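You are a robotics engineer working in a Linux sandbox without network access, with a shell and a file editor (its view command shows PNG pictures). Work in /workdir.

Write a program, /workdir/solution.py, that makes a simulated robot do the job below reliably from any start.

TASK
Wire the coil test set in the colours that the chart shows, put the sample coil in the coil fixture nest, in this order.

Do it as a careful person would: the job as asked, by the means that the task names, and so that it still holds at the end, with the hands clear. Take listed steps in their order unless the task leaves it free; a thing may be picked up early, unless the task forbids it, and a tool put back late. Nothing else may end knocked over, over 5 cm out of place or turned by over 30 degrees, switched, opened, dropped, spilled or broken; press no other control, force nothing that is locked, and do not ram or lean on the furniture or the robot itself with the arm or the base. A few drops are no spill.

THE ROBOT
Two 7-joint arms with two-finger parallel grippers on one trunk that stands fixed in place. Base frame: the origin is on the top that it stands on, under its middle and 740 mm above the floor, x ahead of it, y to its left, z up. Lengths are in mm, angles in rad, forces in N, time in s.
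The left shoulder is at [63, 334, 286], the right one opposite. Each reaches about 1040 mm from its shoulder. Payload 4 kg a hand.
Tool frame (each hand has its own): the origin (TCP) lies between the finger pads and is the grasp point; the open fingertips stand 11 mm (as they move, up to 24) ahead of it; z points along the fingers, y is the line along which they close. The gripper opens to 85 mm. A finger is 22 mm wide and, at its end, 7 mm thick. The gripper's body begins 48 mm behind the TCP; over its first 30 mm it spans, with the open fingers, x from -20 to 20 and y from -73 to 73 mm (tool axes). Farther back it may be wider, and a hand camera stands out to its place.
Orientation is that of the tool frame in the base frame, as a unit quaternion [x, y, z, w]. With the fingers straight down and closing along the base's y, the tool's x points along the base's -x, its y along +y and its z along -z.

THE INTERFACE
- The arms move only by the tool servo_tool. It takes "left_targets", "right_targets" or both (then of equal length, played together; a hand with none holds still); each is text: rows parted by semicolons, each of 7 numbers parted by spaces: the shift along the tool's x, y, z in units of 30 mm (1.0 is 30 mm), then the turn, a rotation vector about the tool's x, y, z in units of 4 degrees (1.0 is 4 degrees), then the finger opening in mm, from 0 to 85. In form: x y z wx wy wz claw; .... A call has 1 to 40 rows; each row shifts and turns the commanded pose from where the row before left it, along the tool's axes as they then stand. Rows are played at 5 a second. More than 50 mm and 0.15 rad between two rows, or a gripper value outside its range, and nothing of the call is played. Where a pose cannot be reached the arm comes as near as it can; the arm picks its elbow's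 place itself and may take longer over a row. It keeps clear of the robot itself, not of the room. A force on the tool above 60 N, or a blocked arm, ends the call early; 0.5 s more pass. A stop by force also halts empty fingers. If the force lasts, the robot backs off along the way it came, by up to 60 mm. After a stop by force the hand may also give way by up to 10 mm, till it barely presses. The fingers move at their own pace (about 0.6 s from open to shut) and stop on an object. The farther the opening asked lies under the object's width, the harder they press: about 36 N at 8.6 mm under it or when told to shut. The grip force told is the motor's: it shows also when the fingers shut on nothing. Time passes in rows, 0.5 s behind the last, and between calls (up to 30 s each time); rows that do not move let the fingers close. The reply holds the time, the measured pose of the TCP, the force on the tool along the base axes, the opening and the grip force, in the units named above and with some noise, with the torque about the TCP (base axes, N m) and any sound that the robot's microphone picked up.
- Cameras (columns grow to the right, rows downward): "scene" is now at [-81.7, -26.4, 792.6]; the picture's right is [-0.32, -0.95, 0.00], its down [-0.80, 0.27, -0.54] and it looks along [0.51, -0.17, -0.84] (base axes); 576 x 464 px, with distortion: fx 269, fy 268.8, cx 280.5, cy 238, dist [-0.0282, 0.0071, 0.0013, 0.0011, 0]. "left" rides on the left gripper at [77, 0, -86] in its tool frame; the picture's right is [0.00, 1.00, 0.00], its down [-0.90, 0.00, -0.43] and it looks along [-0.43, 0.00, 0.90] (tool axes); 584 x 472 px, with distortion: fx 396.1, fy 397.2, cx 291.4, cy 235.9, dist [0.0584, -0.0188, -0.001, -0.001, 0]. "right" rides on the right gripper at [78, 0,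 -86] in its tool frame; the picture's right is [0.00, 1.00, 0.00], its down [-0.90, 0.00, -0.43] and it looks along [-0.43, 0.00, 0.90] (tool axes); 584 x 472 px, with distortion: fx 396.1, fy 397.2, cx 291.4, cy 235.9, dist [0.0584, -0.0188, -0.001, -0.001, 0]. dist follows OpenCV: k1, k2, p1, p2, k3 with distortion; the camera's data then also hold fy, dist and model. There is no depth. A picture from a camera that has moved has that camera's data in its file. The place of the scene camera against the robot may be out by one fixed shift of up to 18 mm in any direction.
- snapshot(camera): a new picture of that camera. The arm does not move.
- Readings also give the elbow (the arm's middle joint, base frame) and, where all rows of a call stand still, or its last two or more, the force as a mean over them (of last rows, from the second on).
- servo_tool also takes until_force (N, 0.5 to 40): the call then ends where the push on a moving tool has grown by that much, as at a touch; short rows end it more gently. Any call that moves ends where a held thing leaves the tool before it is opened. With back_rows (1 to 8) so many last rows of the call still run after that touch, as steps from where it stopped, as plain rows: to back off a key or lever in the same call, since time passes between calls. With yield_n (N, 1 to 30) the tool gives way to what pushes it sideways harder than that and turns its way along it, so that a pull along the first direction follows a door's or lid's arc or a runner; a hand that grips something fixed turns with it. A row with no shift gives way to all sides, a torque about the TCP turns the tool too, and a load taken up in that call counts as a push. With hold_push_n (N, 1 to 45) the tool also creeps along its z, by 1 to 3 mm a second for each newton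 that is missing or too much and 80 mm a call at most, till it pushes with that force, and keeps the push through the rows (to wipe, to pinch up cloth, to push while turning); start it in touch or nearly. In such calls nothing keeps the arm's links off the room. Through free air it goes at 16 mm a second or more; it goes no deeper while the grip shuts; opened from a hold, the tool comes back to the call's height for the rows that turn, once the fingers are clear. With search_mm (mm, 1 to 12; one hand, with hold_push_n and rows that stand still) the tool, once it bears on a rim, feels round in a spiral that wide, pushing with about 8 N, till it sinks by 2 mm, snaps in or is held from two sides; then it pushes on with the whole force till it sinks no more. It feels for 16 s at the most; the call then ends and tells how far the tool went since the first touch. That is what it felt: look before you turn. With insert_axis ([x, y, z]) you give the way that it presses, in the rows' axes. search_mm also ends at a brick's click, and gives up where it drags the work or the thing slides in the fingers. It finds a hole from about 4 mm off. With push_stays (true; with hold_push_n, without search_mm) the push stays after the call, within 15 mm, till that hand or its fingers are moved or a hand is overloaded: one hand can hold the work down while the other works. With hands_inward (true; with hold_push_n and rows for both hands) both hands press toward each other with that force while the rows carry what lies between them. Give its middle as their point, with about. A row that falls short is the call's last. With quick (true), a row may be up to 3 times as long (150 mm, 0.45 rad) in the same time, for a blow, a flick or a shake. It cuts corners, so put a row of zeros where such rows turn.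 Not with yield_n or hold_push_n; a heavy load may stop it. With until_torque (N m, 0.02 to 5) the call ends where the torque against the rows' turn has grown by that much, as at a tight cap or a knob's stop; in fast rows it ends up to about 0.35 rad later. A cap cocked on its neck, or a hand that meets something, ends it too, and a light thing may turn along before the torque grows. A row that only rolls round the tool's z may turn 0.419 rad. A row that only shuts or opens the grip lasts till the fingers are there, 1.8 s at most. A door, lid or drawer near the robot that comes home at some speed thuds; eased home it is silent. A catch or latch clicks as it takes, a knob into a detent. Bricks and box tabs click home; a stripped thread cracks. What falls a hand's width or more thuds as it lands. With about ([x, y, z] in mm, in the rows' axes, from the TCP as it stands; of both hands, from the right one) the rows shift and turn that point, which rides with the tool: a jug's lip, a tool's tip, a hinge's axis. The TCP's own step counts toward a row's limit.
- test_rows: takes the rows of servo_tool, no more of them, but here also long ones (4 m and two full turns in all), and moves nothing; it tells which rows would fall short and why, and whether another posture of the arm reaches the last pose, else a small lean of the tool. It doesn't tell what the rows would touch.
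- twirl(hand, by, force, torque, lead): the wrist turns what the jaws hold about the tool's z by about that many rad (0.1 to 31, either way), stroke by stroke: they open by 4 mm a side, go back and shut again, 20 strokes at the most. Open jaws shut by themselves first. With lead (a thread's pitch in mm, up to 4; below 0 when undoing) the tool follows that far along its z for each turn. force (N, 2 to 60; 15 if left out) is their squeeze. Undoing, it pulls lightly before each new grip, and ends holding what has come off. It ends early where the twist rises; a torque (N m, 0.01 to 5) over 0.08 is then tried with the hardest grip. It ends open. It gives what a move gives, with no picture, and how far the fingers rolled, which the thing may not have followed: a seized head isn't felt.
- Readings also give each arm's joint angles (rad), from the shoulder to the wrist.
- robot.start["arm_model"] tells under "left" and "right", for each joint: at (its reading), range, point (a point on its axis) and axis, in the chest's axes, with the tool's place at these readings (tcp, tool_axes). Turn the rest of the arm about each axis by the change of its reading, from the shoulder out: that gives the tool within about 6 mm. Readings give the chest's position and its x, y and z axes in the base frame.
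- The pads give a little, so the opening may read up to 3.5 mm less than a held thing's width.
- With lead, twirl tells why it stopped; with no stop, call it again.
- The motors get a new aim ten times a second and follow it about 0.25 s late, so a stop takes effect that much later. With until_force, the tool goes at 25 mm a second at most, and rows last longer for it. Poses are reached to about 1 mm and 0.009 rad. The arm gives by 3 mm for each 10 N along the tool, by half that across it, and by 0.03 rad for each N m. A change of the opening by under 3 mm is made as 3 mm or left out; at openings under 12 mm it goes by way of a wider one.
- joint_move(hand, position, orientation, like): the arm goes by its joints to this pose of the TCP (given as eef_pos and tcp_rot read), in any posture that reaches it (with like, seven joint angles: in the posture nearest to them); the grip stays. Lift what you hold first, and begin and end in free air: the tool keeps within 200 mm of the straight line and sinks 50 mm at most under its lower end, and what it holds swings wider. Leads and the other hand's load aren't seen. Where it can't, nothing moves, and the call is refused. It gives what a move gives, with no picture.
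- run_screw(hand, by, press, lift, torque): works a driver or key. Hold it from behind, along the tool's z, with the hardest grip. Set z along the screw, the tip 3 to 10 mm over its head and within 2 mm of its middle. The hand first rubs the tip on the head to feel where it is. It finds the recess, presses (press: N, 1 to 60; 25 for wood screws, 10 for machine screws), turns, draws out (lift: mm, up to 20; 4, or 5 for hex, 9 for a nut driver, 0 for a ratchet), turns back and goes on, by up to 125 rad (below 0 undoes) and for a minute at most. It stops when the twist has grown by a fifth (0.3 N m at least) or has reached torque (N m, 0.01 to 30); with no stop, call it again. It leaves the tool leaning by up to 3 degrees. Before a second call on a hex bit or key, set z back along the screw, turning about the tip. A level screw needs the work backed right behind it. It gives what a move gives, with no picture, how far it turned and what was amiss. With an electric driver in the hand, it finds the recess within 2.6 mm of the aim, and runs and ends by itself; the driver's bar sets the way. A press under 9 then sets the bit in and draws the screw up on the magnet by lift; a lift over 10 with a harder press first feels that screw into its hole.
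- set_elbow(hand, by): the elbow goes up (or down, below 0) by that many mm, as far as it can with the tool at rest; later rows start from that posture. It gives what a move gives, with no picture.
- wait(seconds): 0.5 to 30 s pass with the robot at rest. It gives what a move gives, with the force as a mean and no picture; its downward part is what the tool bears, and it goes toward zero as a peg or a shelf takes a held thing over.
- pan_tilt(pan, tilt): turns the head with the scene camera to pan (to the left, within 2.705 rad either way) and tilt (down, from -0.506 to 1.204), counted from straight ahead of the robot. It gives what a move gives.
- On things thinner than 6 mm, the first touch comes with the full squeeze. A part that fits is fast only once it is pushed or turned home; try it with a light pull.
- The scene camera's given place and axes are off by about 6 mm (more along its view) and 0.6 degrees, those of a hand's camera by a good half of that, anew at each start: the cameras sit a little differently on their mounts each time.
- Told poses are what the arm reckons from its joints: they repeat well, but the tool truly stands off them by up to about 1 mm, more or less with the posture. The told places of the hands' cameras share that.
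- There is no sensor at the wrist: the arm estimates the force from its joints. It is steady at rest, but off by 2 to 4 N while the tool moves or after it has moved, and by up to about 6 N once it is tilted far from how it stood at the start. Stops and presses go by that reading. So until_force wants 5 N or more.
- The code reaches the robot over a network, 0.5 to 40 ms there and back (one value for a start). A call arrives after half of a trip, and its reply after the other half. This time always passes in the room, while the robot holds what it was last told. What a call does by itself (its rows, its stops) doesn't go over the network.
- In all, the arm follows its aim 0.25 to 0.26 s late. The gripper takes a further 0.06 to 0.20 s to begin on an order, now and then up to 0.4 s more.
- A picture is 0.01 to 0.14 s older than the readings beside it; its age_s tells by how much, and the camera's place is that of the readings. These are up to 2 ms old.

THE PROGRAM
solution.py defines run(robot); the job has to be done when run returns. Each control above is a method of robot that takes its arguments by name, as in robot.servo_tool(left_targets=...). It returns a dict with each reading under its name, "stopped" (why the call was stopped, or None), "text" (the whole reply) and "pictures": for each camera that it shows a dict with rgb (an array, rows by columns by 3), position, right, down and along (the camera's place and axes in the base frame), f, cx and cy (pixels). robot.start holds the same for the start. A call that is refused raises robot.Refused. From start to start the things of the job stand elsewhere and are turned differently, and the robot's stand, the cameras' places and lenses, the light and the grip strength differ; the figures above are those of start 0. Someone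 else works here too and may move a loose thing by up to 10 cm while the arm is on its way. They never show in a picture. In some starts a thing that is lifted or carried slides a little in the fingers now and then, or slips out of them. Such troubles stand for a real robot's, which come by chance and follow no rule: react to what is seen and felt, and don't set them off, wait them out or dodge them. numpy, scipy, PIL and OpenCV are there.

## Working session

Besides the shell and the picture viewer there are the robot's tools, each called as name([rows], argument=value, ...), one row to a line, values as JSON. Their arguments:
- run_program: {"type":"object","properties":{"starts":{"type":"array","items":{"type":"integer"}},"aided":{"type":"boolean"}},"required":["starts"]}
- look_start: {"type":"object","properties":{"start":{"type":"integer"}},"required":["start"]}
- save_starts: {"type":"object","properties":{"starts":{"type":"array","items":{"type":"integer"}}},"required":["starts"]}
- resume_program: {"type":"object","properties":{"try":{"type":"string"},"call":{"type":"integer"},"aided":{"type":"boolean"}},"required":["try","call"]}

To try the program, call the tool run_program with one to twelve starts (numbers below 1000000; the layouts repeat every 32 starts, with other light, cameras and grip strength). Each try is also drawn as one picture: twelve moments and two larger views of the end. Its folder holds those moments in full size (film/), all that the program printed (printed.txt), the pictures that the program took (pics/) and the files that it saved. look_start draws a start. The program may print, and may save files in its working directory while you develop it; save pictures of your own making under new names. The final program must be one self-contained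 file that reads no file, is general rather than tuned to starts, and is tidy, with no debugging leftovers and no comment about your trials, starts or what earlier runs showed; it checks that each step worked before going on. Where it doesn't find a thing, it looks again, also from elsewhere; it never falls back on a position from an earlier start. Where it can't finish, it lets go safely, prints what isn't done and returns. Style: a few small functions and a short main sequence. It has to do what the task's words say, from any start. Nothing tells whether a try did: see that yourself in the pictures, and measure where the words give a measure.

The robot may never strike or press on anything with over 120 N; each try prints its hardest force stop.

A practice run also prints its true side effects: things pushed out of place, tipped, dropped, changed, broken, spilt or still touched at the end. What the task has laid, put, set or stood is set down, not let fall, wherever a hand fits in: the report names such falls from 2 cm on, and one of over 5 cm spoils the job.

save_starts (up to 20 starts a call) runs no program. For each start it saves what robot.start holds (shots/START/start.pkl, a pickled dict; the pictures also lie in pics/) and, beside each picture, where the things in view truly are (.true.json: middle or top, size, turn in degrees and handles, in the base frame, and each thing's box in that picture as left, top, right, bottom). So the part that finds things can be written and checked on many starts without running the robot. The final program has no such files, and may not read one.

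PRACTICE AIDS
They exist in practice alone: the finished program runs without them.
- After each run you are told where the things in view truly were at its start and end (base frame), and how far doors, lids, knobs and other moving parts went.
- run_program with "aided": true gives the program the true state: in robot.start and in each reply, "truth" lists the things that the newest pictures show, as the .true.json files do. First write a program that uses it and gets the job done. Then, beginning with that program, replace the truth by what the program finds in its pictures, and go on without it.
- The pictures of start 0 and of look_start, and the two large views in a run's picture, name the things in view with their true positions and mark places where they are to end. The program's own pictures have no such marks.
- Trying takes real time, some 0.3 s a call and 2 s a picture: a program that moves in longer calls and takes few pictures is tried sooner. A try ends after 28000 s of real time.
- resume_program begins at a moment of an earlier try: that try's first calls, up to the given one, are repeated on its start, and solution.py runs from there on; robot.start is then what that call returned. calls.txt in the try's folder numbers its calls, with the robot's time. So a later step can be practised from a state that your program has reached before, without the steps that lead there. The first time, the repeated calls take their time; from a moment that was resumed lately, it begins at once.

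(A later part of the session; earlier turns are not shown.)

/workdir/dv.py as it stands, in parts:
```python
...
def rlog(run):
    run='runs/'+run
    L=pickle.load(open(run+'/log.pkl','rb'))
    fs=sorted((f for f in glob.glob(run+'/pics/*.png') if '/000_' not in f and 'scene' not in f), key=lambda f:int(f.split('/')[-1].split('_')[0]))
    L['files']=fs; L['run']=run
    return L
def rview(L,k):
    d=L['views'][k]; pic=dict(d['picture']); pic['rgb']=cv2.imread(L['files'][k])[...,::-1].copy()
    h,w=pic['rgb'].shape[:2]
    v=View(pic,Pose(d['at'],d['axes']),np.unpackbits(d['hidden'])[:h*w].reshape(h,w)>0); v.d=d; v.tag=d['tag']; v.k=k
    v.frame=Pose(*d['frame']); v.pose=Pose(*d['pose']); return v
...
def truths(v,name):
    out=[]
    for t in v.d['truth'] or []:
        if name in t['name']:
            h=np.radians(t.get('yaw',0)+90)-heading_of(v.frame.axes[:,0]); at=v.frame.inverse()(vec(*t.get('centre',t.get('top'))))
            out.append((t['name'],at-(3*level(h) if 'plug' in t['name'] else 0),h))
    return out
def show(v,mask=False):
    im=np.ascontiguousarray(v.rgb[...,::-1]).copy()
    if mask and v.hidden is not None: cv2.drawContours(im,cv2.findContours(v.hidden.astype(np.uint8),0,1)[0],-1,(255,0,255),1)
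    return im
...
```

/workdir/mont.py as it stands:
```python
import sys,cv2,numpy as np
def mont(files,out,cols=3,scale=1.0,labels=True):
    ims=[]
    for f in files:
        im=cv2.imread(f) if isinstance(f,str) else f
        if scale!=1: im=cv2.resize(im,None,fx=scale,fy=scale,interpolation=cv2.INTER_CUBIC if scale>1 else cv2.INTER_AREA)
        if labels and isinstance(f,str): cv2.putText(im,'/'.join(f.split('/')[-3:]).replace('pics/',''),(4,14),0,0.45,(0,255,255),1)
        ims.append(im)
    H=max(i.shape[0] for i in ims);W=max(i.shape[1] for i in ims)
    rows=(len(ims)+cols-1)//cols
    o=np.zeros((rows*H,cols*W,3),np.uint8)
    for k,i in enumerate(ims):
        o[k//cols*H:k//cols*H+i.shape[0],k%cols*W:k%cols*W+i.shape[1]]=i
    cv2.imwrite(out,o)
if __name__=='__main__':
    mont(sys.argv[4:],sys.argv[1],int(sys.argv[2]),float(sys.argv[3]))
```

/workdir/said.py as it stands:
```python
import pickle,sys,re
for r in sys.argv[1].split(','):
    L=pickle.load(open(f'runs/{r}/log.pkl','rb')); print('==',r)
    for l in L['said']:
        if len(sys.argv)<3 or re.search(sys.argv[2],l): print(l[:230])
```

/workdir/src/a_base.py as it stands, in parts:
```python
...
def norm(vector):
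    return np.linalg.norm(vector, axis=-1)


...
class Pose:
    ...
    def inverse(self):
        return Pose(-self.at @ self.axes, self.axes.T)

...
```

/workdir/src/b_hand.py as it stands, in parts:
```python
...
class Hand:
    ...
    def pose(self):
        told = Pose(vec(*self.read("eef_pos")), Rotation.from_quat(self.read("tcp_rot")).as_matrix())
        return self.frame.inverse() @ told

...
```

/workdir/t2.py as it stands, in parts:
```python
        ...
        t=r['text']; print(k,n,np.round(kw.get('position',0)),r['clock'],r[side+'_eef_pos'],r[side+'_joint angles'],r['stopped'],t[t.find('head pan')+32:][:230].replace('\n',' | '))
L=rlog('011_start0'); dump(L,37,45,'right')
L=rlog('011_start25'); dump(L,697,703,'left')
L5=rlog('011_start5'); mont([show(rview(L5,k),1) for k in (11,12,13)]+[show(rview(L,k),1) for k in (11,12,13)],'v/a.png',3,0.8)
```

```bash
cd /workdir; cat > t3.py <<'E'
from dv import *
for r in ('011_start0','011_start25'):
    L=rlog(r); C=L['calls']; print(r,len(C))
    k0=None
    for i,(n,kw,rep) in enumerate(C):
        if isinstance(rep,str):
            k0=i;break
    for i in list(range(0,2))+list(range(k0-3,k0+3)):
        n,kw,rep=C[i]
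        print(i,n,{k:(v if len(str(v))<90 else str(v)[:90]) for k,v in kw.items()})
        print('     ',(rep if isinstance(rep,str) else rep['text']).replace('\n',' | ')[:900])
E
python3 t3.py
```

```text
011_start0 54
0 servo_tool {'left_targets': '0.0000 0.0000 -1.0867 0.0000 0.0000 0.0000 85.0000; 0.0000 0.0000 -1.0867 0.0000 0.0000 0.'}
      clock: 1.4 | left_eef_pos: [458.9, -6.1, 474.6] | left_tcp_rot: [0.0, 1.0, -0.01, 0.008] | left_force: [0.7, -1.5, -0.4] | left_wrist_torque: [0.48, 0.15, -0.01] | left_gripper_width: 85.3 | left_grip_force: 0.1 | left_joint angles: [0.641, 0.611, -0.202, 0.459, 0.129, 2.053, 2.398] | left_elbow: [256.2, 190.8, 631.0] | left hand out of reach, approached as far as the arm can: row 4 (row 4: joint 6 at its end (1 is at the shoulder); short by 33.0 mm and 0.017 rad) | right_eef_pos: [456.7, -456.4, 346.2] | right_tcp_rot: [0.0, 1.0, 0.0, 0.0] | right_force: [0.0, -0.2, 0.0] | right_wrist_torque: [0.02, -0.01, 0.0] | right_gripper_width: 85.3 | right_grip_force: 0.1 | right_joint angles: [0.386, 0.332, 0.991, 1.466, -0.276, 1.492, -2.539] | right_elbow: [195.0, -284.0, 682.0] | left joints allow a turn about the tool's z of: [0.698, -5.585] | chest position: [0.0, -0.1, 285.9] | chest axes:
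1 joint_move {'hand': 'right', 'position': [547.467041241407, -258.74026677051904, 194.07979627764803], 'like': '[-0.16942848354874318, 0.5862039902109669, -0.0, 1.57276601623353, -0.5709627121182319, 1.', 'orientation': [-0.6830127018922193, 0.6830127018922194, 0.18301270189221927, 0.1830127018922193]}
      clock: 6.2 | left_eef_pos: [459.0, -6.1, 474.4] | left_tcp_rot: [0.0, 1.0, -0.01, 0.008] | left_force: [0.3, -1.5, -0.5] | left_wrist_torque: [0.49, 0.1, -0.01] | left_gripper_width: 85.3 | left_grip_force: 0.0 | left_joint angles: [0.641, 0.613, -0.202, 0.459, 0.129, 2.053, 2.398] | left_elbow: [255.9, 189.9, 631.0] | right_eef_pos: [547.4, -258.7, 194.0] | right_tcp_rot: [0.683, -0.682, -0.185, -0.182] | right_force: [-1.3, 0.4, 1.5] | right_wrist_torque: [-0.06, -0.01, -0.46] | right_gripper_width: 85.3 | right_grip_force: 0.1 | right_joint angles: [-0.152, 0.588, 0.033, 1.569, -0.586, 1.162, -1.103] | right_elbow: [290.0, -370.0, 636.0] | chest position: [0.0, -0.1, 285.9] | chest axes: [[1.0, 0.0, 0.0], [0.0, 1.0, 0.0], [0.0, 0.0, 1.0]] | head pan, tilt: [-0.325, 0.998]
28 joint_move {'hand': 'right', 'position': [497.8917127377525, -190.85599596121943, 220.0], 'like': '[-0.31227305409959083, 0.7106024774086623, -0.0, 1.8014218282467094, -1.0692825485894484, ', 'orientation': [-0.5960088100540815, 0.5967265950234393, 0.3796994880647173, 0.3801567675223498]}
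      clock: 44.9 | left_eef_pos: [458.9, -6.0, 474.5] | left_tcp_rot: [0.0, 1.0, -0.01, 0.008] | left_force: [1.2, -1.9, -1.5] | left_wrist_torque: [0.53, 0.13, 0.06] | left_gripper_width: 85.3 | left_grip_force: 0.0 | left_joint angles: [0.641, 0.613, -0.202, 0.459, 0.129, 2.053, 2.398] | left_elbow: [256.0, 189.9, 630.9] | right_eef_pos: [497.6, -191.4, 220.5] | right_tcp_rot: [-0.595, 0.598, 0.378, 0.381] | right_force: [-1.8, -1.0, 1.7] | right_wrist_torque: [0.05, -0.01, -0.63] | right_gripper_width: 85.3 | right_grip_force: 0.1 | right_joint angles: [-0.325, 0.707, -0.01, 1.806, -1.065, 1.384, -0.607] | right_elbow: [317.0, -422.2, 606.0] | chest position: [0.0, -0.1, 285.9] | chest axes: [[1.0, 0.0, 0.0], [0.0, 1.0, 0.0], [0.0, 0.0, 1.0]] | head pan, tilt: [-0.325, 0.998]
29 servo_tool {'right_targets': '0.0000 0.0000 0.0000 0.0000 0.0000 0.0000 85.0000; 0.0000 0.0000 0.0000 0.0000 0.0000 0.00'}
      clock: 45.8 | left_eef_pos: [458.9, -6.0, 474.6] | left_tcp_rot: [0.0, 1.0, -0.01, 0.008] | left_force: [1.5, -2.2, -1.1] | left_mean force: [1.47, -1.99, -1.3] | left_wrist_torque: [0.56, 0.16, 0.05] | left_gripper_width: 85.3 | left_grip_force: 0.1 | left_joint angles: [0.641, 0.613, -0.202, 0.459, 0.129, 2.053, 2.398] | left_elbow: [256.0, 189.9, 630.9] | right_eef_pos: [497.7, -191.3, 220.2] | right_tcp_rot: [-0.596, 0.598, 0.378, 0.38] | right_force: [-1.8, -1.0, 1.8] | right_mean force: [-1.74, -1.03, 1.79] | right_wrist_torque: [0.05, -0.02, -0.63] | right_gripper_width: 85.3 | right_grip_force: 0.2 | right_joint angles: [-0.323, 0.707, -0.01, 1.805, -1.065, 1.384, -0.607] | right_elbow: [318.0, -422.1, 605.9] | right joints allow a turn about the tool's z of: [2.618, -5.585] | chest position: [0.0, -0.1, 285.9] | chest axes: [[1.0, 0.0, 0.0], [0.0, 1.0, 0.0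], [0.0, 0.0, 1.0]] | h
30 snapshot {'camera': 'right'}
      taken
31 joint_move {'hand': 'right', 'position': [498.2646161283856, 7.178082656583371, 170.0], 'like': '[0.6943856334065632, 0.6982043576994358, -0.0, 1.3041142143435758, 0.07528983796421293, 1.', 'orientation': [0.8651969724775224, -0.5002161772130542, 0.030213344040845566, 0.017467933820500305]}
      it found no way there; nothing moved
32 servo_tool {'right_targets': '-0.1279 -0.0004 0.6687 -0.4042 1.6834 -0.6862 85.0000; -0.2048 -0.0270 0.6487 -0.4042 1.68'}
      clock: 48.0 | left_eef_pos: [458.9, -6.0, 474.4] | left_tcp_rot: [0.0, 1.0, -0.009, 0.008] | left_force: [1.5, -1.6, -1.3] | left_wrist_torque: [0.38, 0.18, 0.03] | left_gripper_width: 85.3 | left_grip_force: 0.1 | left_joint angles: [0.641, 0.613, -0.202, 0.457, 0.129, 2.053, 2.398] | left_elbow: [256.0, 189.9, 630.9] | right_eef_pos: [498.9, -38.4, 182.2] | right_tcp_rot: [0.832, -0.543, -0.071, -0.082] | right_force: [-1.4, 0.4, 0.4] | right_wrist_torque: [0.04, -0.14, -0.15] | right_gripper_width: 85.3 | right_grip_force: 0.0 | right_joint angles: [0.576, 0.572, 0.182, 1.52, -0.361, 1.023, -1.398] | right_elbow: [255.3, -210.0, 639.2] | right hand out of reach, approached as far as the arm can: row 8 (row 8: the arm would meet the other arm; short by 6.0 mm and 0.035 rad) | right joints allow a turn about the tool's z of: [1.396, -0.349] | chest position: [0.0, -0.1, 285.9] | chest a
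33 joint_move {'hand': 'right', 'position': [560.236079187529, 8.369887373836988, 170.0], 'like': '[0.7005686054342162, 0.8711470120028925, 0.21876235950018463, 0.9729881805400636, -0.13646', 'orientation': [-0.499174468836393, 0.8657984030892047, -0.017431556562401293, -0.030234346460601406]}
      it found no way there; nothing moved
011_start25 703
0 servo_tool {'right_targets': '0.0000 0.0000 -1.2839 0.0000 0.0000 0.0000 85.0000; 0.0000 0.0000 -1.2839 0.0000 0.0000 0.'}
      clock: 1.6 | left_eef_pos: [387.8, 492.8, 367.5] | left_tcp_rot: [0.001, 1.0, 0.0, 0.0] | left_force: [0.8, 0.1, 0.0] | left_wrist_torque: [-0.04, 0.12, 0.02] | left_gripper_width: 85.3 | left_grip_force: 0.1 | left_joint angles: [-0.171, 0.122, 0.342, 1.539, -0.04, 1.487, -2.628] | left_elbow: [112.0, 344.9, 702.9] | right_eef_pos: [374.6, 29.5, 494.9] | right_tcp_rot: [0.002, 1.0, 0.003, 0.003] | right_force: [2.6, 0.4, -2.0] | right_wrist_torque: [-0.17, 0.27, 0.02] | right_gripper_width: 85.3 | right_grip_force: 0.1 | right_joint angles: [0.843, 0.489, -0.017, 0.597, 0.009, 2.047, 2.285] | right_elbow: [195.2, -187.0, 657.8] | right hand out of reach, approached as far as the arm can: row 5 (row 5: joint 6 at its end (1 is at the shoulder); short by 7.0 mm and 0.0 rad) | right joints allow a turn about the tool's z of: [5.411, -0.873] | chest position: [-0.0, 0.1, 285.8] | chest axes
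1 joint_move {'hand': 'left', 'position': [461.5921117709322, 254.7718530217787, 193.40108373385195], 'like': '[-0.19524797072356925, 0.42464690545305506, 0.0, 1.868673544545579, -0.6020697962692252, 1', 'orientation': [0.6830127018922194, 0.6830127018922193, -0.1830127018922193, 0.18301270189221927]}
      clock: 7.0 | left_eef_pos: [461.7, 254.6, 193.0] | left_tcp_rot: [0.682, 0.684, -0.183, 0.183] | left_force: [0.6, 1.0, -0.3] | left_wrist_torque: [-0.36, 0.12, 0.04] | left_gripper_width: 85.3 | left_grip_force: 0.1 | left_joint angles: [-0.206, 0.426, -0.01, 1.869, -0.599, 1.045, -1.019] | left_elbow: [229.2, 371.0, 669.1] | right_eef_pos: [374.6, 29.8, 494.4] | right_tcp_rot: [0.001, 1.0, 0.002, 0.003] | right_force: [2.5, 0.3, -1.7] | right_wrist_torque: [-0.16, 0.26, 0.01] | right_gripper_width: 85.3 | right_grip_force: 0.1 | right_joint angles: [0.843, 0.489, -0.017, 0.597, 0.009, 2.049, 2.286] | right_elbow: [196.2, -185.9, 657.0] | chest position: [-0.0, 0.1, 285.8] | chest axes: [[1.0, 0.0, 0.0], [0.0, 1.0, 0.0], [0.0, 0.0, 1.0]] | head pan, tilt: [0.225, 0.965]
10 joint_move {'hand': 'left', 'position': [264.4436052600132, 251.86999122995735, 191.11116282248702], 'like': '[-0.27250563790396587, 0.21485714228844227, 0.0, 2.2597880742700043, -0.48837497349246456,', 'orientation': [0.6532814824381884, 0.7010573846499778, -0.2705980500730985, 0.09229595564125723]}
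      clock: 20.3 | left_eef_pos: [264.4, 251.7, 191.1] | left_tcp_rot: [0.653, 0.702, -0.269, 0.093] | left_force: [0.4, -2.5, 1.7] | left_wrist_torque: [0.3, -0.05, -0.15] | left_gripper_width: 85.3 | left_grip_force: 0.1 | left_joint angles: [-0.241, 0.209, 0.042, 2.264, -0.492, 1.119, -1.042] | left_elbow: [144.2, 356.0, 696.9] | right_eef_pos: [374.6, 29.8, 494.5] | right_tcp_rot: [0.001, 1.0, 0.002, 0.003] | right_force: [2.9, 0.5, -1.8] | right_wrist_torque: [-0.14, 0.29, -0.01] | right_gripper_width: 85.3 | right_grip_force: 0.1 | right_joint angles: [0.843, 0.489, -0.017, 0.597, 0.009, 2.049, 2.285] | right_elbow: [196.0, -186.0, 656.9] | chest position: [-0.0, 0.1, 285.8] | chest axes: [[1.0, 0.0, 0.0], [0.0, 1.0, 0.0], [0.0, 0.0, 1.0]] | head pan, tilt: [0.225, 0.965]
11 servo_tool {'left_targets': '0.0000 0.0000 0.0000 0.0000 0.0000 0.0000 85.0000; 0.0000 0.0000 0.0000 0.0000 0.0000 0.00'}
      clock: 21.2 | left_eef_pos: [264.4, 251.8, 190.9] | left_tcp_rot: [0.652, 0.703, -0.269, 0.093] | left_force: [0.4, -2.5, 1.8] | left_mean force: [0.45, -2.54, 1.71] | left_wrist_torque: [0.3, -0.06, -0.16] | left_gripper_width: 85.3 | left_grip_force: 0.0 | left_joint angles: [-0.241, 0.211, 0.042, 2.262, -0.492, 1.119, -1.042] | left_elbow: [145.0, 356.1, 696.9] | right_eef_pos: [374.6, 29.8, 494.5] | right_tcp_rot: [0.001, 1.0, 0.002, 0.003] | right_force: [3.1, 0.5, -1.8] | right_mean force: [3.03, 0.57, -1.74] | right_wrist_torque: [-0.14, 0.3, -0.02] | right_gripper_width: 85.3 | right_grip_force: 0.1 | right_joint angles: [0.843, 0.489, -0.017, 0.597, 0.009, 2.049, 2.285] | right_elbow: [196.0, -186.0, 656.9] | left joints allow a turn about the tool's z of: [6.283, -2.094] | chest position: [-0.0, 0.1, 285.8] | chest axes: [[1.0, 0.0, 0.0], [0.0, 1.0, 0.0], [0.0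, 0.0, 1.0]] | hea
12 snapshot {'camera': 'left'}
      taken
13 joint_move {'hand': 'left', 'position': [460.38347791863686, 92.97104239618693, 170.0], 'like': '[0.5347048897998001, 0.5787388065335546, 0.0, 1.7186929416172227, 0.0, 0.8441609054390162,', 'orientation': [0.7071067811865477, 0.7071067811865475, 0.0, 0.0]}
      it found no way there; nothing moved
14 servo_tool {'left_targets': '-0.7275 0.9273 0.2533 -0.5234 1.0652 0.1402 85.0000; -0.7365 0.9256 0.2327 -0.5234 1.0652 '}
      clock: 24.4 | left_eef_pos: [460.0, 92.9, 170.2] | left_tcp_rot: [0.706, 0.708, -0.002, -0.001] | left_force: [-0.3, 1.0, 1.0] | left_wrist_torque: [-0.21, -0.04, 0.01] | left_gripper_width: 85.3 | left_grip_force: 0.0 | left_joint angles: [0.374, 0.522, -0.236, 1.646, 0.136, 0.991, -2.227] | left_elbow: [256.1, 259.2, 651.0] | right_eef_pos: [374.7, 29.5, 494.5] | right_tcp_rot: [0.001, 1.0, 0.002, 0.003] | right_force: [2.4, 1.4, -0.8] | right_wrist_torque: [-0.28, 0.16, -0.09] | right_gripper_width: 85.3 | right_grip_force: 0.0 | right_joint angles: [0.841, 0.489, -0.017, 0.597, 0.009, 2.049, 2.286] | right_elbow: [196.0, -186.0, 656.9] | left joints allow a turn about the tool's z of: [6.109, 0.0] | chest position: [-0.0, 0.1, 285.8] | chest axes: [[1.0, -0.0001, 0.0], [0.0001, 1.0, 0.0], [0.0, 0.0, 1.0]] | head pan, tilt: [0.225, 0.965]
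15 servo_tool {'left_targets': '0.0000 0.0000 0.8367 0.0000 0.0000 0.0000 85.0000; 0.0000 0.0000 0.8367 0.0000 0.0000 0.00'}
      clock: 25.5 | left_eef_pos: [460.0, 92.5, 119.6] | left_tcp_rot: [0.706, 0.708, -0.002, -0.001] | left_force: [2.8, -1.2, -0.7] | left_wrist_torque: [0.04, 0.46, 0.01] | left_gripper_width: 85.3 | left_grip_force: 0.1 | left_joint angles: [0.391, 0.595, -0.209, 1.71, 0.15, 0.855, -2.241] | left_elbow: [279.0, 246.0, 635.0] | right_eef_pos: [374.6, 29.6, 494.6] | right_tcp_rot: [0.001, 1.0, 0.002, 0.003] | right_force: [2.4, 1.5, -0.8] | right_wrist_torque: [-0.29, 0.17, -0.09] | right_gripper_width: 85.3 | right_grip_force: 0.2 | right_joint angles: [0.843, 0.489, -0.017, 0.597, 0.009, 2.049, 2.286] | right_elbow: [196.0, -186.0, 656.9] | left joints allow a turn about the tool's z of: [6.109, -0.524] | chest position: [-0.0, 0.1, 285.8] | chest axes: [[1.0, 0.0, 0.0], [0.0, 1.0, 0.0], [0.0, 0.0, 1.0]] | head pan, tilt: [0.225, 0.965]
```

View /workdir/start0/pics/000_scene.png

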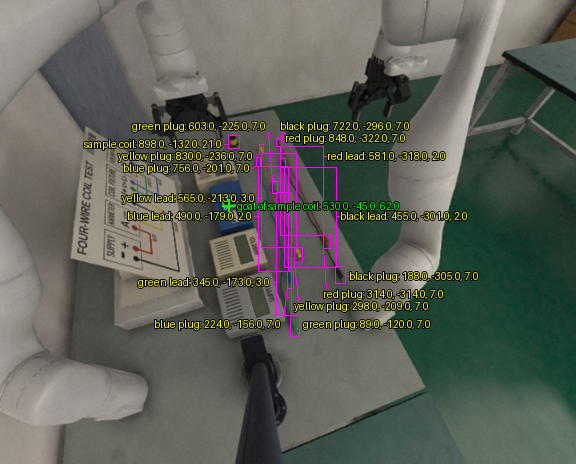

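```bash
cd /workdir; ls runs/011_start5 runs/011_start5/film; python3 said.py 011_start5 'push|carried|job' | cut -c1-200
```

```text
runs/011_start5:
calls.txt
film
film.png
log.pkl
pics
printed.txt
solution.py

runs/011_start5/film:
00_0s.png
01_27s.png
02_60s.png
03_87s.png
04_137s.png
05_201s.png
06_268s.png
07_342s.png
08_445s.png
09_560s.png
10_751s.png
11_893s.png
== 011_start5
v18 job 4 black[ 330.  -208.     6.5] h352 r0 s1.15 0.10
v21 carried True [t129 #67 w13.2 F[-1, 0, -1]  ]
v23 push [-0.2  0.9  1.8] [t137 #71 w12.8 F[-2, -1, -1] stopped in row 10 (right hand): it sank and bears again, or is held fr heard: snap]
v31 job 0 black[-312.  -168.     6.5] h150 r0 s1.21 -2.20
v34 carried True [t226 #109 w13.2 F[0, -1, -1]  ]
v36 push [ 0.9 -5.4  1.2] [t238 #113 w12.8 F[-2, -3, -2] stopped in row 10 (right hand): it sank and bears again, or is held fr ]
v36 push [0.6 4.3 0.7] [t246 #115 w12.8 F[-1, -2, -1] stopped in row 10 (right hand): it sank and bears again, or is held fr heard: snap]
v44 job 9 blue[198.  -82.    6.5] h0 r0 s1.40 0.12
v47 carried True [t315 #153 w13.2 F[-2, -1, -1]  ]
v49 push [ 0.3 -2.3  1.8] [t321 #157 w12.8 F[-2, -1, -2] stopped in row 10 (right hand): it sank and bears again, or is held fr ]
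v49 push [0.2 7.8 0.8] [t328 #159 w13.2 F[-2, -2, 0] stopped in row 10 (right hand): it sank and bears again, or is held fr heard: snap]
v57 job 7 blue[-218.   -90.     6.5] h172 r0 s1.52 -4.85
v60 carried True [t416 #196 w13.2 F[-1, 0, -1]  ]
v62 push [-0.4 -1.   0.6] [t424 #200 w12.8 F[-1, -2, -1] stopped in row 10 (right hand): it sank and bears again, or is held fr ]
v70 job 2 red[ 270.  -254.     6.5] h0 r0 s1.33 0.32
v73 carried True [t502 #234 w13.2 F[-2, -2, -1]  ]
v75 push [ 0.2 -4.1  1.7] [t509 #238 w12.8 F[0, -2, -2] stopped in row 10 (right hand): it sank and bears again, or is held fr ]
v75 push [-0.1  7.1  0.1] [t516 #240 w12.8 F[-1, 0, -2] stopped in row 10 (right hand): it sank and bears again, or is held fr heard: snap]
v79 job 1 red[-342.  -248.     6.5] h127 r0 s1.47 -2.11
v82 carried True [t576 #267 w12.8 F[0, -2, -1]  ]
v84 push [ 1.3 -0.1  1.7] [t583 #271 w12.8 F[-1, -2, -1] stopped in row 10 (right hand): it sank and bears again, or is held fr heard: snap]
v92 job 8 green[ 196.  -120.     6.5] h0 r0 s1.30 0.44
v95 carried True [t651 #309 w13.2 F[0, -1, -1]  ]
v97 push [ 0.  -3.1  0.4] [t658 #313 w12.8 F[-2, -2, 0] stopped in row 10 (right hand): it sank and bears again, or is held fr ]
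v97 push [ 0.4  7.2 -0. ] [t664 #315 w12.8 F[-1, -2, -1] stopped in row 10 (right hand): it sank and bears again, or is held fr heard: snap]
v105 job 6 green[-270.  -112.     6.5] h180 r0 s1.43 -4.68
v108 carried True [t751 #352 w12.8 F[-1, 0, -1]  ]
v110 push [-0.4 -3.3  2.3] [t758 #356 w12.8 F[-1, -2, -1] stopped in row 10 (right hand): it sank and bears again, or is held fr ]
v110 push [-0.1 11.5  1.2] [t765 #358 w13.2 F[-1, -1, 0] stopped in row 10 (right hand): it sank and bears again, or is held fr heard: snap]
v118 job 5 yellow[ 320.  -128.     6.5] h7 r0 s1.39 0.15
v121 carried True [t837 #393 w12.8 F[0, 0, 0]  ]
v123 push [-0.1 -3.2  2. ] [t844 #397 w12.8 F[-2, -1, -2] stopped in row 10 (right hand): it sank and bears again, or is held fr ]
v123 push [-0.1  7.4  0.5] [t850 #399 w12.8 F[-2, 1, -1] stopped in row 10 (right hand): it sank and bears again, or is held fr heard: snap]
```

```bash
cd /workdir; python3 said.py 011_start25 'push|job|grasp' | cut -c1-190 | head -24; cat > t3.py <<'E'
from dv import *
L=rlog('011_start25'); C=L['calls']
ks=[i for i,(n,kw,rep) in enumerate(C) if 'search_mm' in kw]
for k in ks[:3]:
    rep=C[k][2]; print(k,C[k][1]['hold_push_n'],rep['stopped'],rep['left_mean force'] if 'left_mean force' in rep else None, C[k-2][2]['left_eef_pos'],rep['left_eef_pos'])
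print([k for k in C[ks[0]][2].keys()])
E
python3 t3.py; sed -n 60,76p runs/011_start25/calls.txt | cut -c1-150; cat > t4.py <<'E'
import json,glob,numpy as np
out=[]
for s in range(32):
    fs=glob.glob(f'shots/{s}/pics/*scene*.true.json')
    if not fs: continue
    T=json.load(open(fs[0])); T=T if isinstance(T,list) else T.get('things',T)
    c=[t for t in T if t['name']=='sample coil']
    out.append((s,[round(x) for x in c[0].get('centre',c[0].get('top'))[:2]] if c else None))
print(out)
E
python3 t4.py
```

```text
== 011_start25
v18 job 6 green[-312.  -120.     6.5] h172 r0 s1.37 0.14
v20 grasp green[-312.6 -118.3    7. ] h177 r1 s1.05 cost 0.2 z29.5 open26 zaxis[   0    0 -100] held[ 4.   0.  22.5] [t112 #67 w85.3 F[-1, 1, -1]  ]
v23 push [ 1.2 -3.   2.4] [t145 #78 w12.8 F[2, 3, -2] stopped in row 10 (left hand): it sank and bears again, or is held fro ]
v23 push [ 0.9 -1.4  2. ] [t151 #80 w12.8 F[2, 2, -1] stopped in row 10 (left hand): it sank and bears again, or is held fro ]
v34 job 8 green[ 322.  -130.     6.5] h337 r0 s1.31 -0.61
v36 grasp green[ 321.6 -130.1    7. ] h336 r1 s0.98 cost inf [t256 #134 w85.3 F[-2, 1, -1]  ]
v43 job 4 black[ 180.  -186.     6.5] h0 r0 s1.14 0.17
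v45 grasp black[ 177.9 -187.6    6.5] h3 r2 s0.63 cost 0.1 z28.1 open26 zaxis[ 34   2 -94] held[-2.6  0.  23.9] [t331 #168 w85.3 F[0, 1, 1]  ]
v48 push [ 0.8 -6.1  2.4] [t369 #181 w12.8 F[0, 2, -2] stopped in row 10 (left hand): it sank and bears again, or is held fro ]
v48 push [ 0.4 -5.4  2.3] [t374 #183 w12.8 F[1, 3, 0] stopped in row 10 (left hand): it sank and bears again, or is held fro ]
v58 job 3 yellow[-406.  -186.     6.5] h180 r0 s1.49 0.15
v60 grasp yellow[-405.7 -185.4    6.5] h185 r3 s1.09 cost 2.3 z31.1 open26 zaxis[-34  -3 -94] held[-2.2  0.  25.4] [t456 #233 w85.3 F[0, 0, -3]  ]
v63 push [ 1.8 -4.5  2.7] [t486 #244 w13.3 F[1, 3, -1] stopped in row 10 (left hand): it sank and bears again, or is held fro ]
v63 push [ 0.6 -2.6  1.7] [t491 #246 w13.3 F[0, 3, -1] stopped in row 10 (left hand): it sank and bears again, or is held fro ]
v68 job 1 red[-244.  -196.     6.5] h142 r0 s1.32 0.31
v70 grasp red[-244.  -196.     6.5] h143 r1 s1.08 cost 0.3 z27.2 open26 zaxis[-14  10 -98] held[-3.6  0.  21.7] [t542 #274 w85.3 F[2, 2, -2]  ]
v73 push [ 0.8 -4.1  2.1] [t572 #287 w12.8 F[0, 2, 0] stopped in row 10 (left hand): it sank and bears again, or is held fro ]
v73 push [ 0.7 -3.4  1.9] [t577 #289 w12.8 F[1, 3, -3] stopped in row 10 (left hand): it sank and bears again, or is held fro ]
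v83 job 2 red[  98.  -230.     6.5] h352 r0 s1.35 0.00
v85 grasp red[  98.3 -230.6    6.7] h354 r0 s1.00 cost 0.0 z27.2 open26 zaxis[ 17  -2 -98] held[-3.7 -0.  21.5] [t662 #340 w85.3 F[1, -1, -2]  ]
v88 push [ 0.6 -4.5  2.5] [t700 #353 w12.8 F[0, 2, -2] stopped in row 10 (left hand): it sank and bears again, or is held fro ]
v88 push [ 0.7 -3.3  2.5] [t706 #355 w12.8 F[-1, 4, -1] stopped in row 10 (left hand): it sank and bears again, or is held fro ]
v98 job 9 blue[110.  -58.    6.5] h0 r0 s1.34 0.63
77 25 stopped in row 10 (left hand): it sank and bears again, or is held from two sides; the commanded pose is now the measured one [0.06, 11.49, -0.14] [448.6, 139.8, 51.9] [447.1, 122.7, 54.3]
79 35 stopped in row 10 (left hand): it sank and bears again, or is held from two sides; the commanded pose is now the measured one [-0.49, 10.1, 1.26] [447.1, 122.7, 54.3] [447.4, 121.1, 53.9]
180 25 stopped in row 10 (left hand): it sank and bears again, or is held from two sides; the commanded pose is now the measured one [-2.27, 9.69, 1.47] [540.4, 146.3, 50.8] [539.4, 132.3, 53.7]
['stopped', 'text', 'clock', 'left_eef_pos', 'left_tcp_rot', 'left_force', 'left_mean force', 'left_wrist_torque', 'left_gripper_width', 'left_grip_force', 'left_joint angles', 'left_elbow', 'right_eef_pos', 'right_tcp_rot', 'right_force', 'right_mean force', 'right_wrist_torque', 'right_gripper_width', 'right_grip_force', 'right_joint angles', 'right_elbow', "left joints allow a turn about the tool's z of", 'the left tool went since the first touch', 'chest position', 'chest axes', 'head pan, tilt', 'stopped in row 10 (left hand)', 'truth', 'pictures']
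60 104.0 s snapshot
61 110.8 s servo_tool
62 110.8 s snapshot
63 112.4 s servo_tool
64 112.4 s snapshot
65 115.5 s servo_tool
66 116.8 s servo_tool
67 118.0 s servo_tool
68 119.3 s servo_tool
69 120.4 s servo_tool
70 120.5 s snapshot
71 136.5 s servo_tool
72 136.6 s snapshot
73 139.8 s servo_tool
74 139.8 s snapshot
75 145.9 s servo_tool
76 147.0 s servo_tool
[(0, [898, -132]), (1, [175, 266]), (2, [1000, -73]), (3, [930, -184]), (4, [98, -4]), (5, [844, -181]), (6, [951, -128]), (7, [864, -137]), (8, [830, -227]), (9, [893, -47]), (10, [852, -224]), (11, [929, -236]), (12, [819, -300]), (13, [862, -105]), (14, [882, -149]), (15, [835, -175]), (16, [857, -260]), (17, [850, -121]), (18, [978, -52]), (19, [849, -264]), (20, [855, -91]), (21, [826, -152]), (22, [859, -117]), (23, [855, -225]), (24, [912, -276]), (25, [178, 274]), (26, [880, -148]), (27, [834, -191]), (28, [884, -223]), (29, [822, -134]), (30, [175, 266]), (31, [927, -120])]
```

```bash
cd /workdir; cat > solution.py <<'E'
import numpy as np
from scipy.spatial.transform import Rotation as Ro
np.set_printoptions(suppress=True,precision=1,linewidth=170)
def run(robot):
    S='left'; IN=np.array([0,-1.,0]); r=robot.start
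    P=lambda r:np.array(r[S+'_eef_pos']); R=lambda r:Ro.from_quat(r[S+'_tcp_rot']).as_matrix()
    p0,R0=P(r),R(r)
    def rep(t,r):
        tx=r['text']; print(t,'t%.1f'%r['clock'],P(r)-p0,np.degrees(Ro.from_matrix(R(r)@R0.T).as_rotvec()),'F',np.array(r[S+'_force']),r.get(S+'_mean force'),tx[tx.find('heard'):][:14].split('\n')[0] if 'heard' in tx else '',(r['stopped'] or '')[:60])
        return r
    def go(d,n=1,still=2,**o):
        s=np.array(d)@R0/30/n
        return robot.servo_tool(**{S+'_targets':'; '.join(['%.4f %.4f %.4f 0 0 0 0'%tuple(s)]*n+['0 0 0 0 0 0 0']*still)},**o)
    def back(r):
        d=(p0-P(r))@R(r)/30/4; w=Ro.from_matrix(R(r).T@R0).as_rotvec()/np.radians(4)/4
        return robot.servo_tool(**{S+'_targets':'; '.join(['%.4f %.4f %.4f %.4f %.4f %.4f 0'%(*d,*w)]*4+['0 0 0 0 0 0 0']*2)})
    rep('in',go(IN*14,4))
    tot=14
    for k in range(9):
        r=rep('step %d'%(tot+5),go(IN*5)); tot+=5
        if 'snap' in r['text'] or abs(r[S+'_force'][1])>32: break
    r=rep('relax',go(-IN*(tot-20),3))
    robot.snapshot(camera=S)
    r=rep('pull',go(-IN*50,8))
    r=rep('return',go(IN*30,8))
    r=rep('in',go(IN*14,4))
    r=rep('hold',robot.servo_tool(**{S+'_targets':'; '.join(['0 0 0 0 0 0 0']*12)},hold_push_n=24,insert_axis=(IN@R0).tolist()))
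    print(r['text'][-420:])
    r=rep('still',go(IN*0))
    robot.snapshot(camera=S)
E
```

```text
(no output)
```

resume_program(try="011_start25", call=74)

```text
start 25: the program ran to its end; ended at 159 s after 12 calls; force stops 0; side effects: kelvin green lead a is still touched; picture: runs/012_start25/film.png
truly, at the start (base frame, mm): red lead middle [446.0, 328.0, 3.0]; red plug middle [706.0, 286.0, 7.0], turned -103.0 degrees; red plug middle [181.0, 330.0, 7.0], turned 86.0 degrees; black lead middle [544.0, 307.0, 2.0]; black plug middle [808.0, 340.0, 7.0], turned -90.0 degrees; black plug middle [279.0, 287.0, 7.0], turned 94.0 degrees; yellow lead middle [603.0, 266.0, 2.0]; yellow plug middle [870.0, 286.0, 7.0], turned -85.0 degrees; yellow plug middle [337.0, 253.0, 7.0], turned 91.0 degrees; green lead middle [510.0, 233.0, 2.0]; green plug middle [777.0, 218.0, 7.0], turned -93.0 degrees; green plug middle [243.0, 248.0, 7.0], turned 87.0 degrees; blue lead middle [612.0, 152.0, 2.0]; blue plug middle [879.0, 147.0, 7.0], turned -91.0 degrees; blue plug middle [346.0, 158.0, 7.0], turned 89.0 degrees; sample coil middle [178.0, 274.0, 21.0], turned -173.0 degrees
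truly, at the end (base frame, mm): red lead middle [446.0, 328.0, 3.0]; red plug middle [706.0, 286.0, 7.0], turned -103.0 degrees; red plug middle [181.0, 330.0, 7.0], turned 86.0 degrees; black lead middle [544.0, 307.0, 2.0]; black plug middle [279.0, 287.0, 7.0], turned 93.0 degrees; yellow lead middle [603.0, 267.0, 2.0]; yellow plug middle [337.0, 254.0, 7.0], turned 92.0 degrees; green lead middle [360.0, 233.0, 10.0]; green plug middle [448.0, 129.0, 29.0], turned -179.0 degrees; green plug middle [140.0, 233.0, 7.0], turned 65.0 degrees; blue lead middle [612.0, 152.0, 2.0]; blue plug middle [879.0, 147.0, 7.0], turned -91.0 degrees; blue plug middle [346.0, 158.0, 7.0], turned 89.0 degrees; sample coil middle [178.0, 274.0, 21.0], turned -173.0 degrees; coil fixture nest top [470.0, 45.0, 62.0], turned 180.0 degrees; wiring chart middle [512.0, -208.0, 203.0], turned 180.0 degrees
in t143.1 [-0.8 -7.1  1.1] [0.8 0.3 0.5] F [ 0.6 12.3  3.7] [0.36, 11.79, 3.74]  
step 19 t144.2 [-0.8 -7.4  1.5] [1.4 0.4 0.6] F [-1.1 20.3  6.6] [-1.12, 20.22, 6.52]  
step 24 t145.4 [-0.9 -7.2  1.9] [1.9 0.6 0.8] F [-1.  28.7 10.9] [-0.92, 28.37, 10.67]  
step 29 t146.5 [-0.9 -7.5  2.2] [2.4 0.7 0.9] F [-1.9 33.1 11.9] [-1.98, 33.05, 11.82]  
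relax t148.0 [-0.9 -7.1  1.7] [1.5 0.6 0.7] F [-1.2 20.6  7.3] [-1.14, 20.6, 7.43]  
pull t150.6 [-0.2 29.6 -0.3] [0.2 0.2 0.3] F [ 2.  -0.9 -0.6] [1.98, -0.75, -0.96]  
return t153.1 [-0.7  0.1 -0.3] [0.2 0.2 0.3] F [ 0.9 -0.3 -0.5] [0.95, -0.43, -0.3]  
in t154.8 [-0.6 -6.2  0.1] [1.1 0.2 0.5] F [ 0.2 13.3  0.9] [0.15, 13.15, 0.87]  
hold t157.7 [-0.6 -6.6  0.6] [1.9 0.6 0.7] F [-2.2 25.3  5.4] [-1.63, 22.87, 4.77]  
orce: [1.87, 1.19, 0.68]
right_wrist_torque: [-0.11, 0.19, -0.03]
right_gripper_width: 85.3
right_grip_force: 0.1
right_joint angles: [0.841, 0.489, -0.021, 0.597, 0.01, 2.047, 2.285]
right_elbow: [195.9, -185.8, 657.0]
left joints allow a turn about the tool's z of: [2.967, -2.793]
chest position: [-0.0, 0.1, 285.8]
chest axes: [[1.0, 0.0, 0.0001], [0.0, 1.0, 0.0], [-0.0001, 0.0, 1.0]]
head pan, tilt: [0.225, 0.965]
still t158.8 [-0.5 -6.6  0.5] [1.9 0.6 0.7] F [-2.2 25.1  5.4] [-2.2, 25.15, 5.47]
```

```bash
cd /workdir; ls runs/012_start25/pics | head; cat > t3.py <<'E'
from dv import *
L=rlog('011_start25')
ims=[]
for k in range(20,24):
    v=rview(L,k); print(k,v.tag,v.pose.at,[ (n,v.pose.inverse()(at)) for n,at,h in truths(v,'green plug')])
    ims.append(show(v)[150:472,120:470])
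fs=sorted(glob.glob('runs/012_start25/pics/*left.png'))
ims+=[cv2.imread(f)[150:472,120:470] for f in fs[-2:]]
mont(ims,'v/a.png',3,1.3)
for k in range(len(L['views'])):
    v=L['views'][k]
    if v['tag']=='held':
        v=rview(L,k); near=[v.pose.inverse()(at) for n,at,h in truths(v,'plug') if norm(at-v.pose.at)<40]
        print(k,near,end='; ')
E
cp runs/011_start25/solution.py solution.py; python3 t3.py;  python3 said.py 011_start25 'grasp' | sed 's/.*held/held/' | cut -c1-30 | tr '\n' ' '
```

```text
091_left.json
091_left.png
098_left.json
098_left.png
105_left.json
105_left.png
20 held [-308.1 -118.8   29.6] [('green plug', array([ 4. , -0.2, 22.6])), ('green plug', array([-524.7,   -1.4,   23.6]))]
21 held [ 13.7 -85.2  88.1] [('green plug', array([ 4.2,  0.3, 23. ])), ('green plug', array([-46.9, 300.6,  82.5]))]
22 held [ 13.4 -39.5  51.9] [('green plug', array([ 3.4,  0.6, 22.8])), ('green plug', array([-91.6, 303.9,  47.5]))]
23 seated [ 14.5 -20.  129.3] [('green plug', array([ 9.3, -1.4, 98.9])), ('green plug', array([-100. ,  305.4,  137.9]))]
20 [array([ 4. , -0.2, 22.6])]; 21 [array([ 4.2,  0.3, 23. ])]; 22 [array([ 3.4,  0.6, 22.8])]; 45 [array([-4.6,  0.2, 24.4])]; 46 [array([-4.1,  0.1, 25.3])]; 47 [array([-3.9, -0.5, 24.2])]; 60 [array([-2.5,  0.2, 24.8])]; 61 [array([-3.6, -0. , 24.7])]; 62 [array([-3.1,  0.4, 24.5])]; 70 [array([-3.4, -0.4, 20.9])]; 71 [array([-2.2,  0.1, 20.8])]; 72 [array([-3.1,  0.2, 21.7])]; 85 [array([-4.8,  0.4, 21.6])]; 86 [array([-3.9,  0.3, 22. ])]; 87 [array([-4.2,  0.3, 21.9])]; 100 [array([-4.4, -0.3, 21.5])]; 101 [array([-4.7,  0.3, 22.3])]; 102 [array([-4.9, -0.1, 22.2])]; 116 [array([ 7.4,  0.4, 22.7])]; 117 [array([ 7. ,  0.4, 23.9])]; 118 [array([ 6.7,  0. , 23.6])]; 131 [array([-0.5, -0.1, 18.2])]; 132 [array([-1.2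,  0.1, 19.6])]; 133 [array([-0.1, -0.4, 19.2])]; 146 [array([-2.4, -0.2, 23. ])]; 147 [array([-2. , -0.1, 23.2])]; 148 [array([-1.7, -0.7, 23.6])]; 159 [array([-5.2,  0.3, 25.6])]; 160 [array([-5.4, -0.3, 25.9])]; 161 [array([-5. ,  0.1, 25.9])]; == 011_start25 held[ 4.   0.  22.5] [t112 #67 v36 grasp green[ 321.6 -130.1  held[-2.6  0.  23.9] [t331 #16 held[-2.2  0.  25.4] [t456 #23 held[-3.6  0.  21.7] [t542 #27 held[-3.7 -0.  21.5] [t662 #34 held[-3.6  0.  21.7] [t798 #40 held[ 8.  0. 23.] [t917 #469 w held[ 0.6  0.  22.4] [t1063 #5 held[-2.9  0.  23.1] [t1203 #5 held[-3.6  0.  22.1] [t1274 #6 held[-2.9  0.  25.6] [t1316 #6 
```

View /workdir/v/a.png

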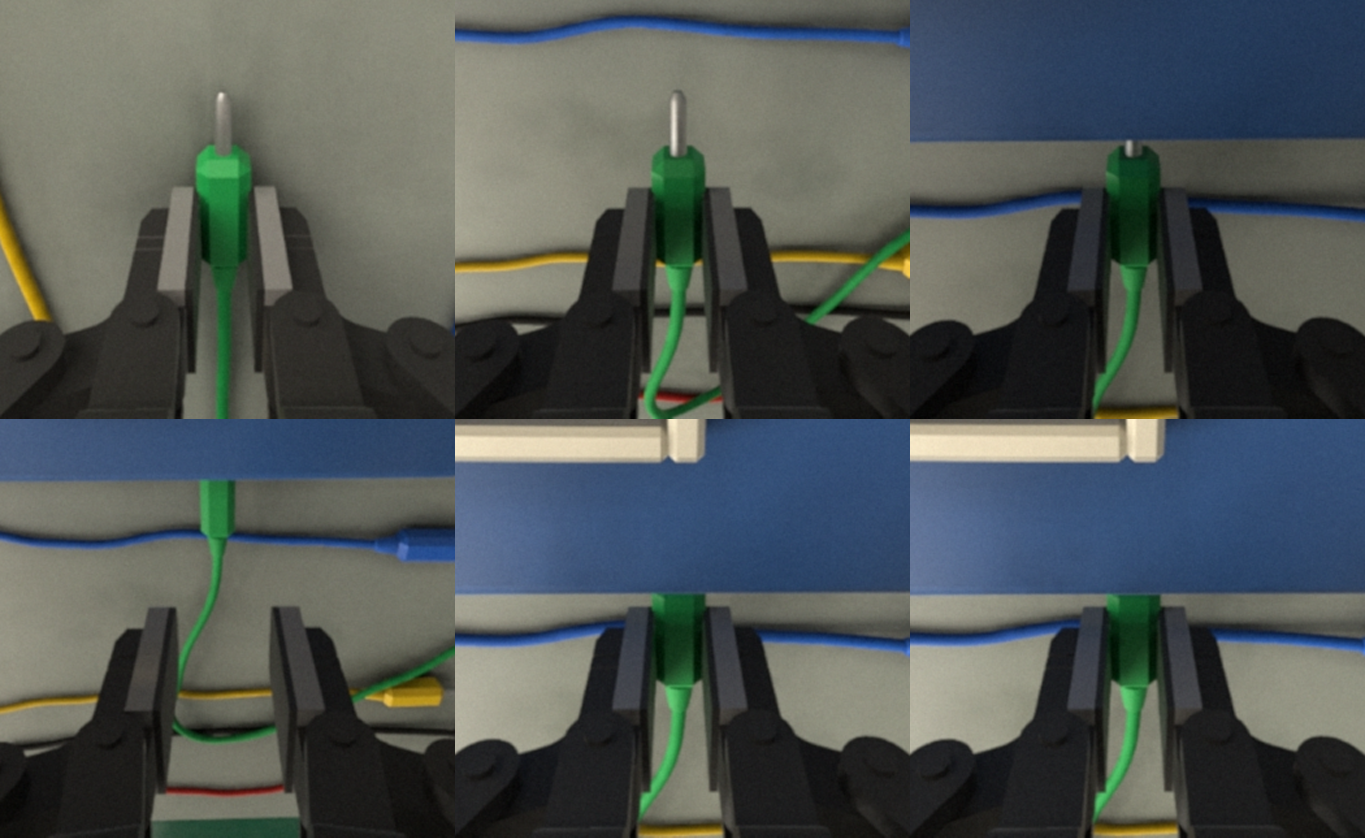

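```bash
cd /workdir; cat > solution.py <<'E'
import numpy as np
from scipy.spatial.transform import Rotation as Ro
np.set_printoptions(suppress=True,precision=1,linewidth=170)
def run(robot):
    S='left'; IN=np.array([0,-1.,0]); r=robot.start
    P=lambda r:np.array(r[S+'_eef_pos']); R=lambda r:Ro.from_quat(r[S+'_tcp_rot']).as_matrix()
    r=robot.servo_tool(**{S+'_targets':'0 0 0 0 0 0 0;0 0 0 0 0 0 0'})
    p0,R0=P(r),R(r); F0=np.array(r[S+'_force'])
    def rep(t,r):
        tx=r['text']; print(t,'t%.1f'%r['clock'],P(r)-p0,np.degrees(Ro.from_matrix(R(r)@R0.T).as_rotvec()),'F',np.array(r[S+'_force'])-F0,np.array(r[S+'_wrist_torque']),tx[tx.find('heard'):][:14].split('\n')[0] if 'heard' in tx else '',(r['stopped'] or '')[28:70],r.get('the left tool went since the first touch',''))
        return r
    def go(d,w=(0,0,0),n=1,still=2,**o):
        s=np.array(d)@R0/30/n; w=np.array(w)@R0/np.radians(4)/n
        return robot.servo_tool(**{S+'_targets':'; '.join(['%.4f %.4f %.4f %.4f %.4f %.4f 0'%(*s,*w)]*n+['0 0 0 0 0 0 0']*still)},**o)
    for push in (12,25):
        r=rep('search',robot.servo_tool(**{S+'_targets':'; '.join(['0 0 0 0 0 0 0']*10)},hold_push_n=push,search_mm=5,insert_axis=(IN@R0).tolist()))
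        robot.snapshot(camera=S)
        total=np.zeros(3); tw=np.zeros(3)
        for k in range(12):
            F=np.array(r[S+'_force'])-F0; lat=F-IN*(F@IN)
            d=IN*3.5+lat*0.3; w=-Ro.from_matrix(R(r)@R0.T).as_rotvec()
            total+=d; tw+=w
            r=rep('step %s %s'%(total,np.degrees(tw)),go(d,w))
            if 'snap' in r['text'] or abs(r[S+'_force'][1])>36: break
        r=rep('relax',go(-total+IN*3,-tw,2))
        robot.snapshot(camera=S)
        r=rep('pull',go(-IN*50,n=12))
        r=rep('return',go(p0-P(r),-Ro.from_matrix(R(r)@R0.T).as_rotvec(),n=4))
E
```

```text
(no output)
```

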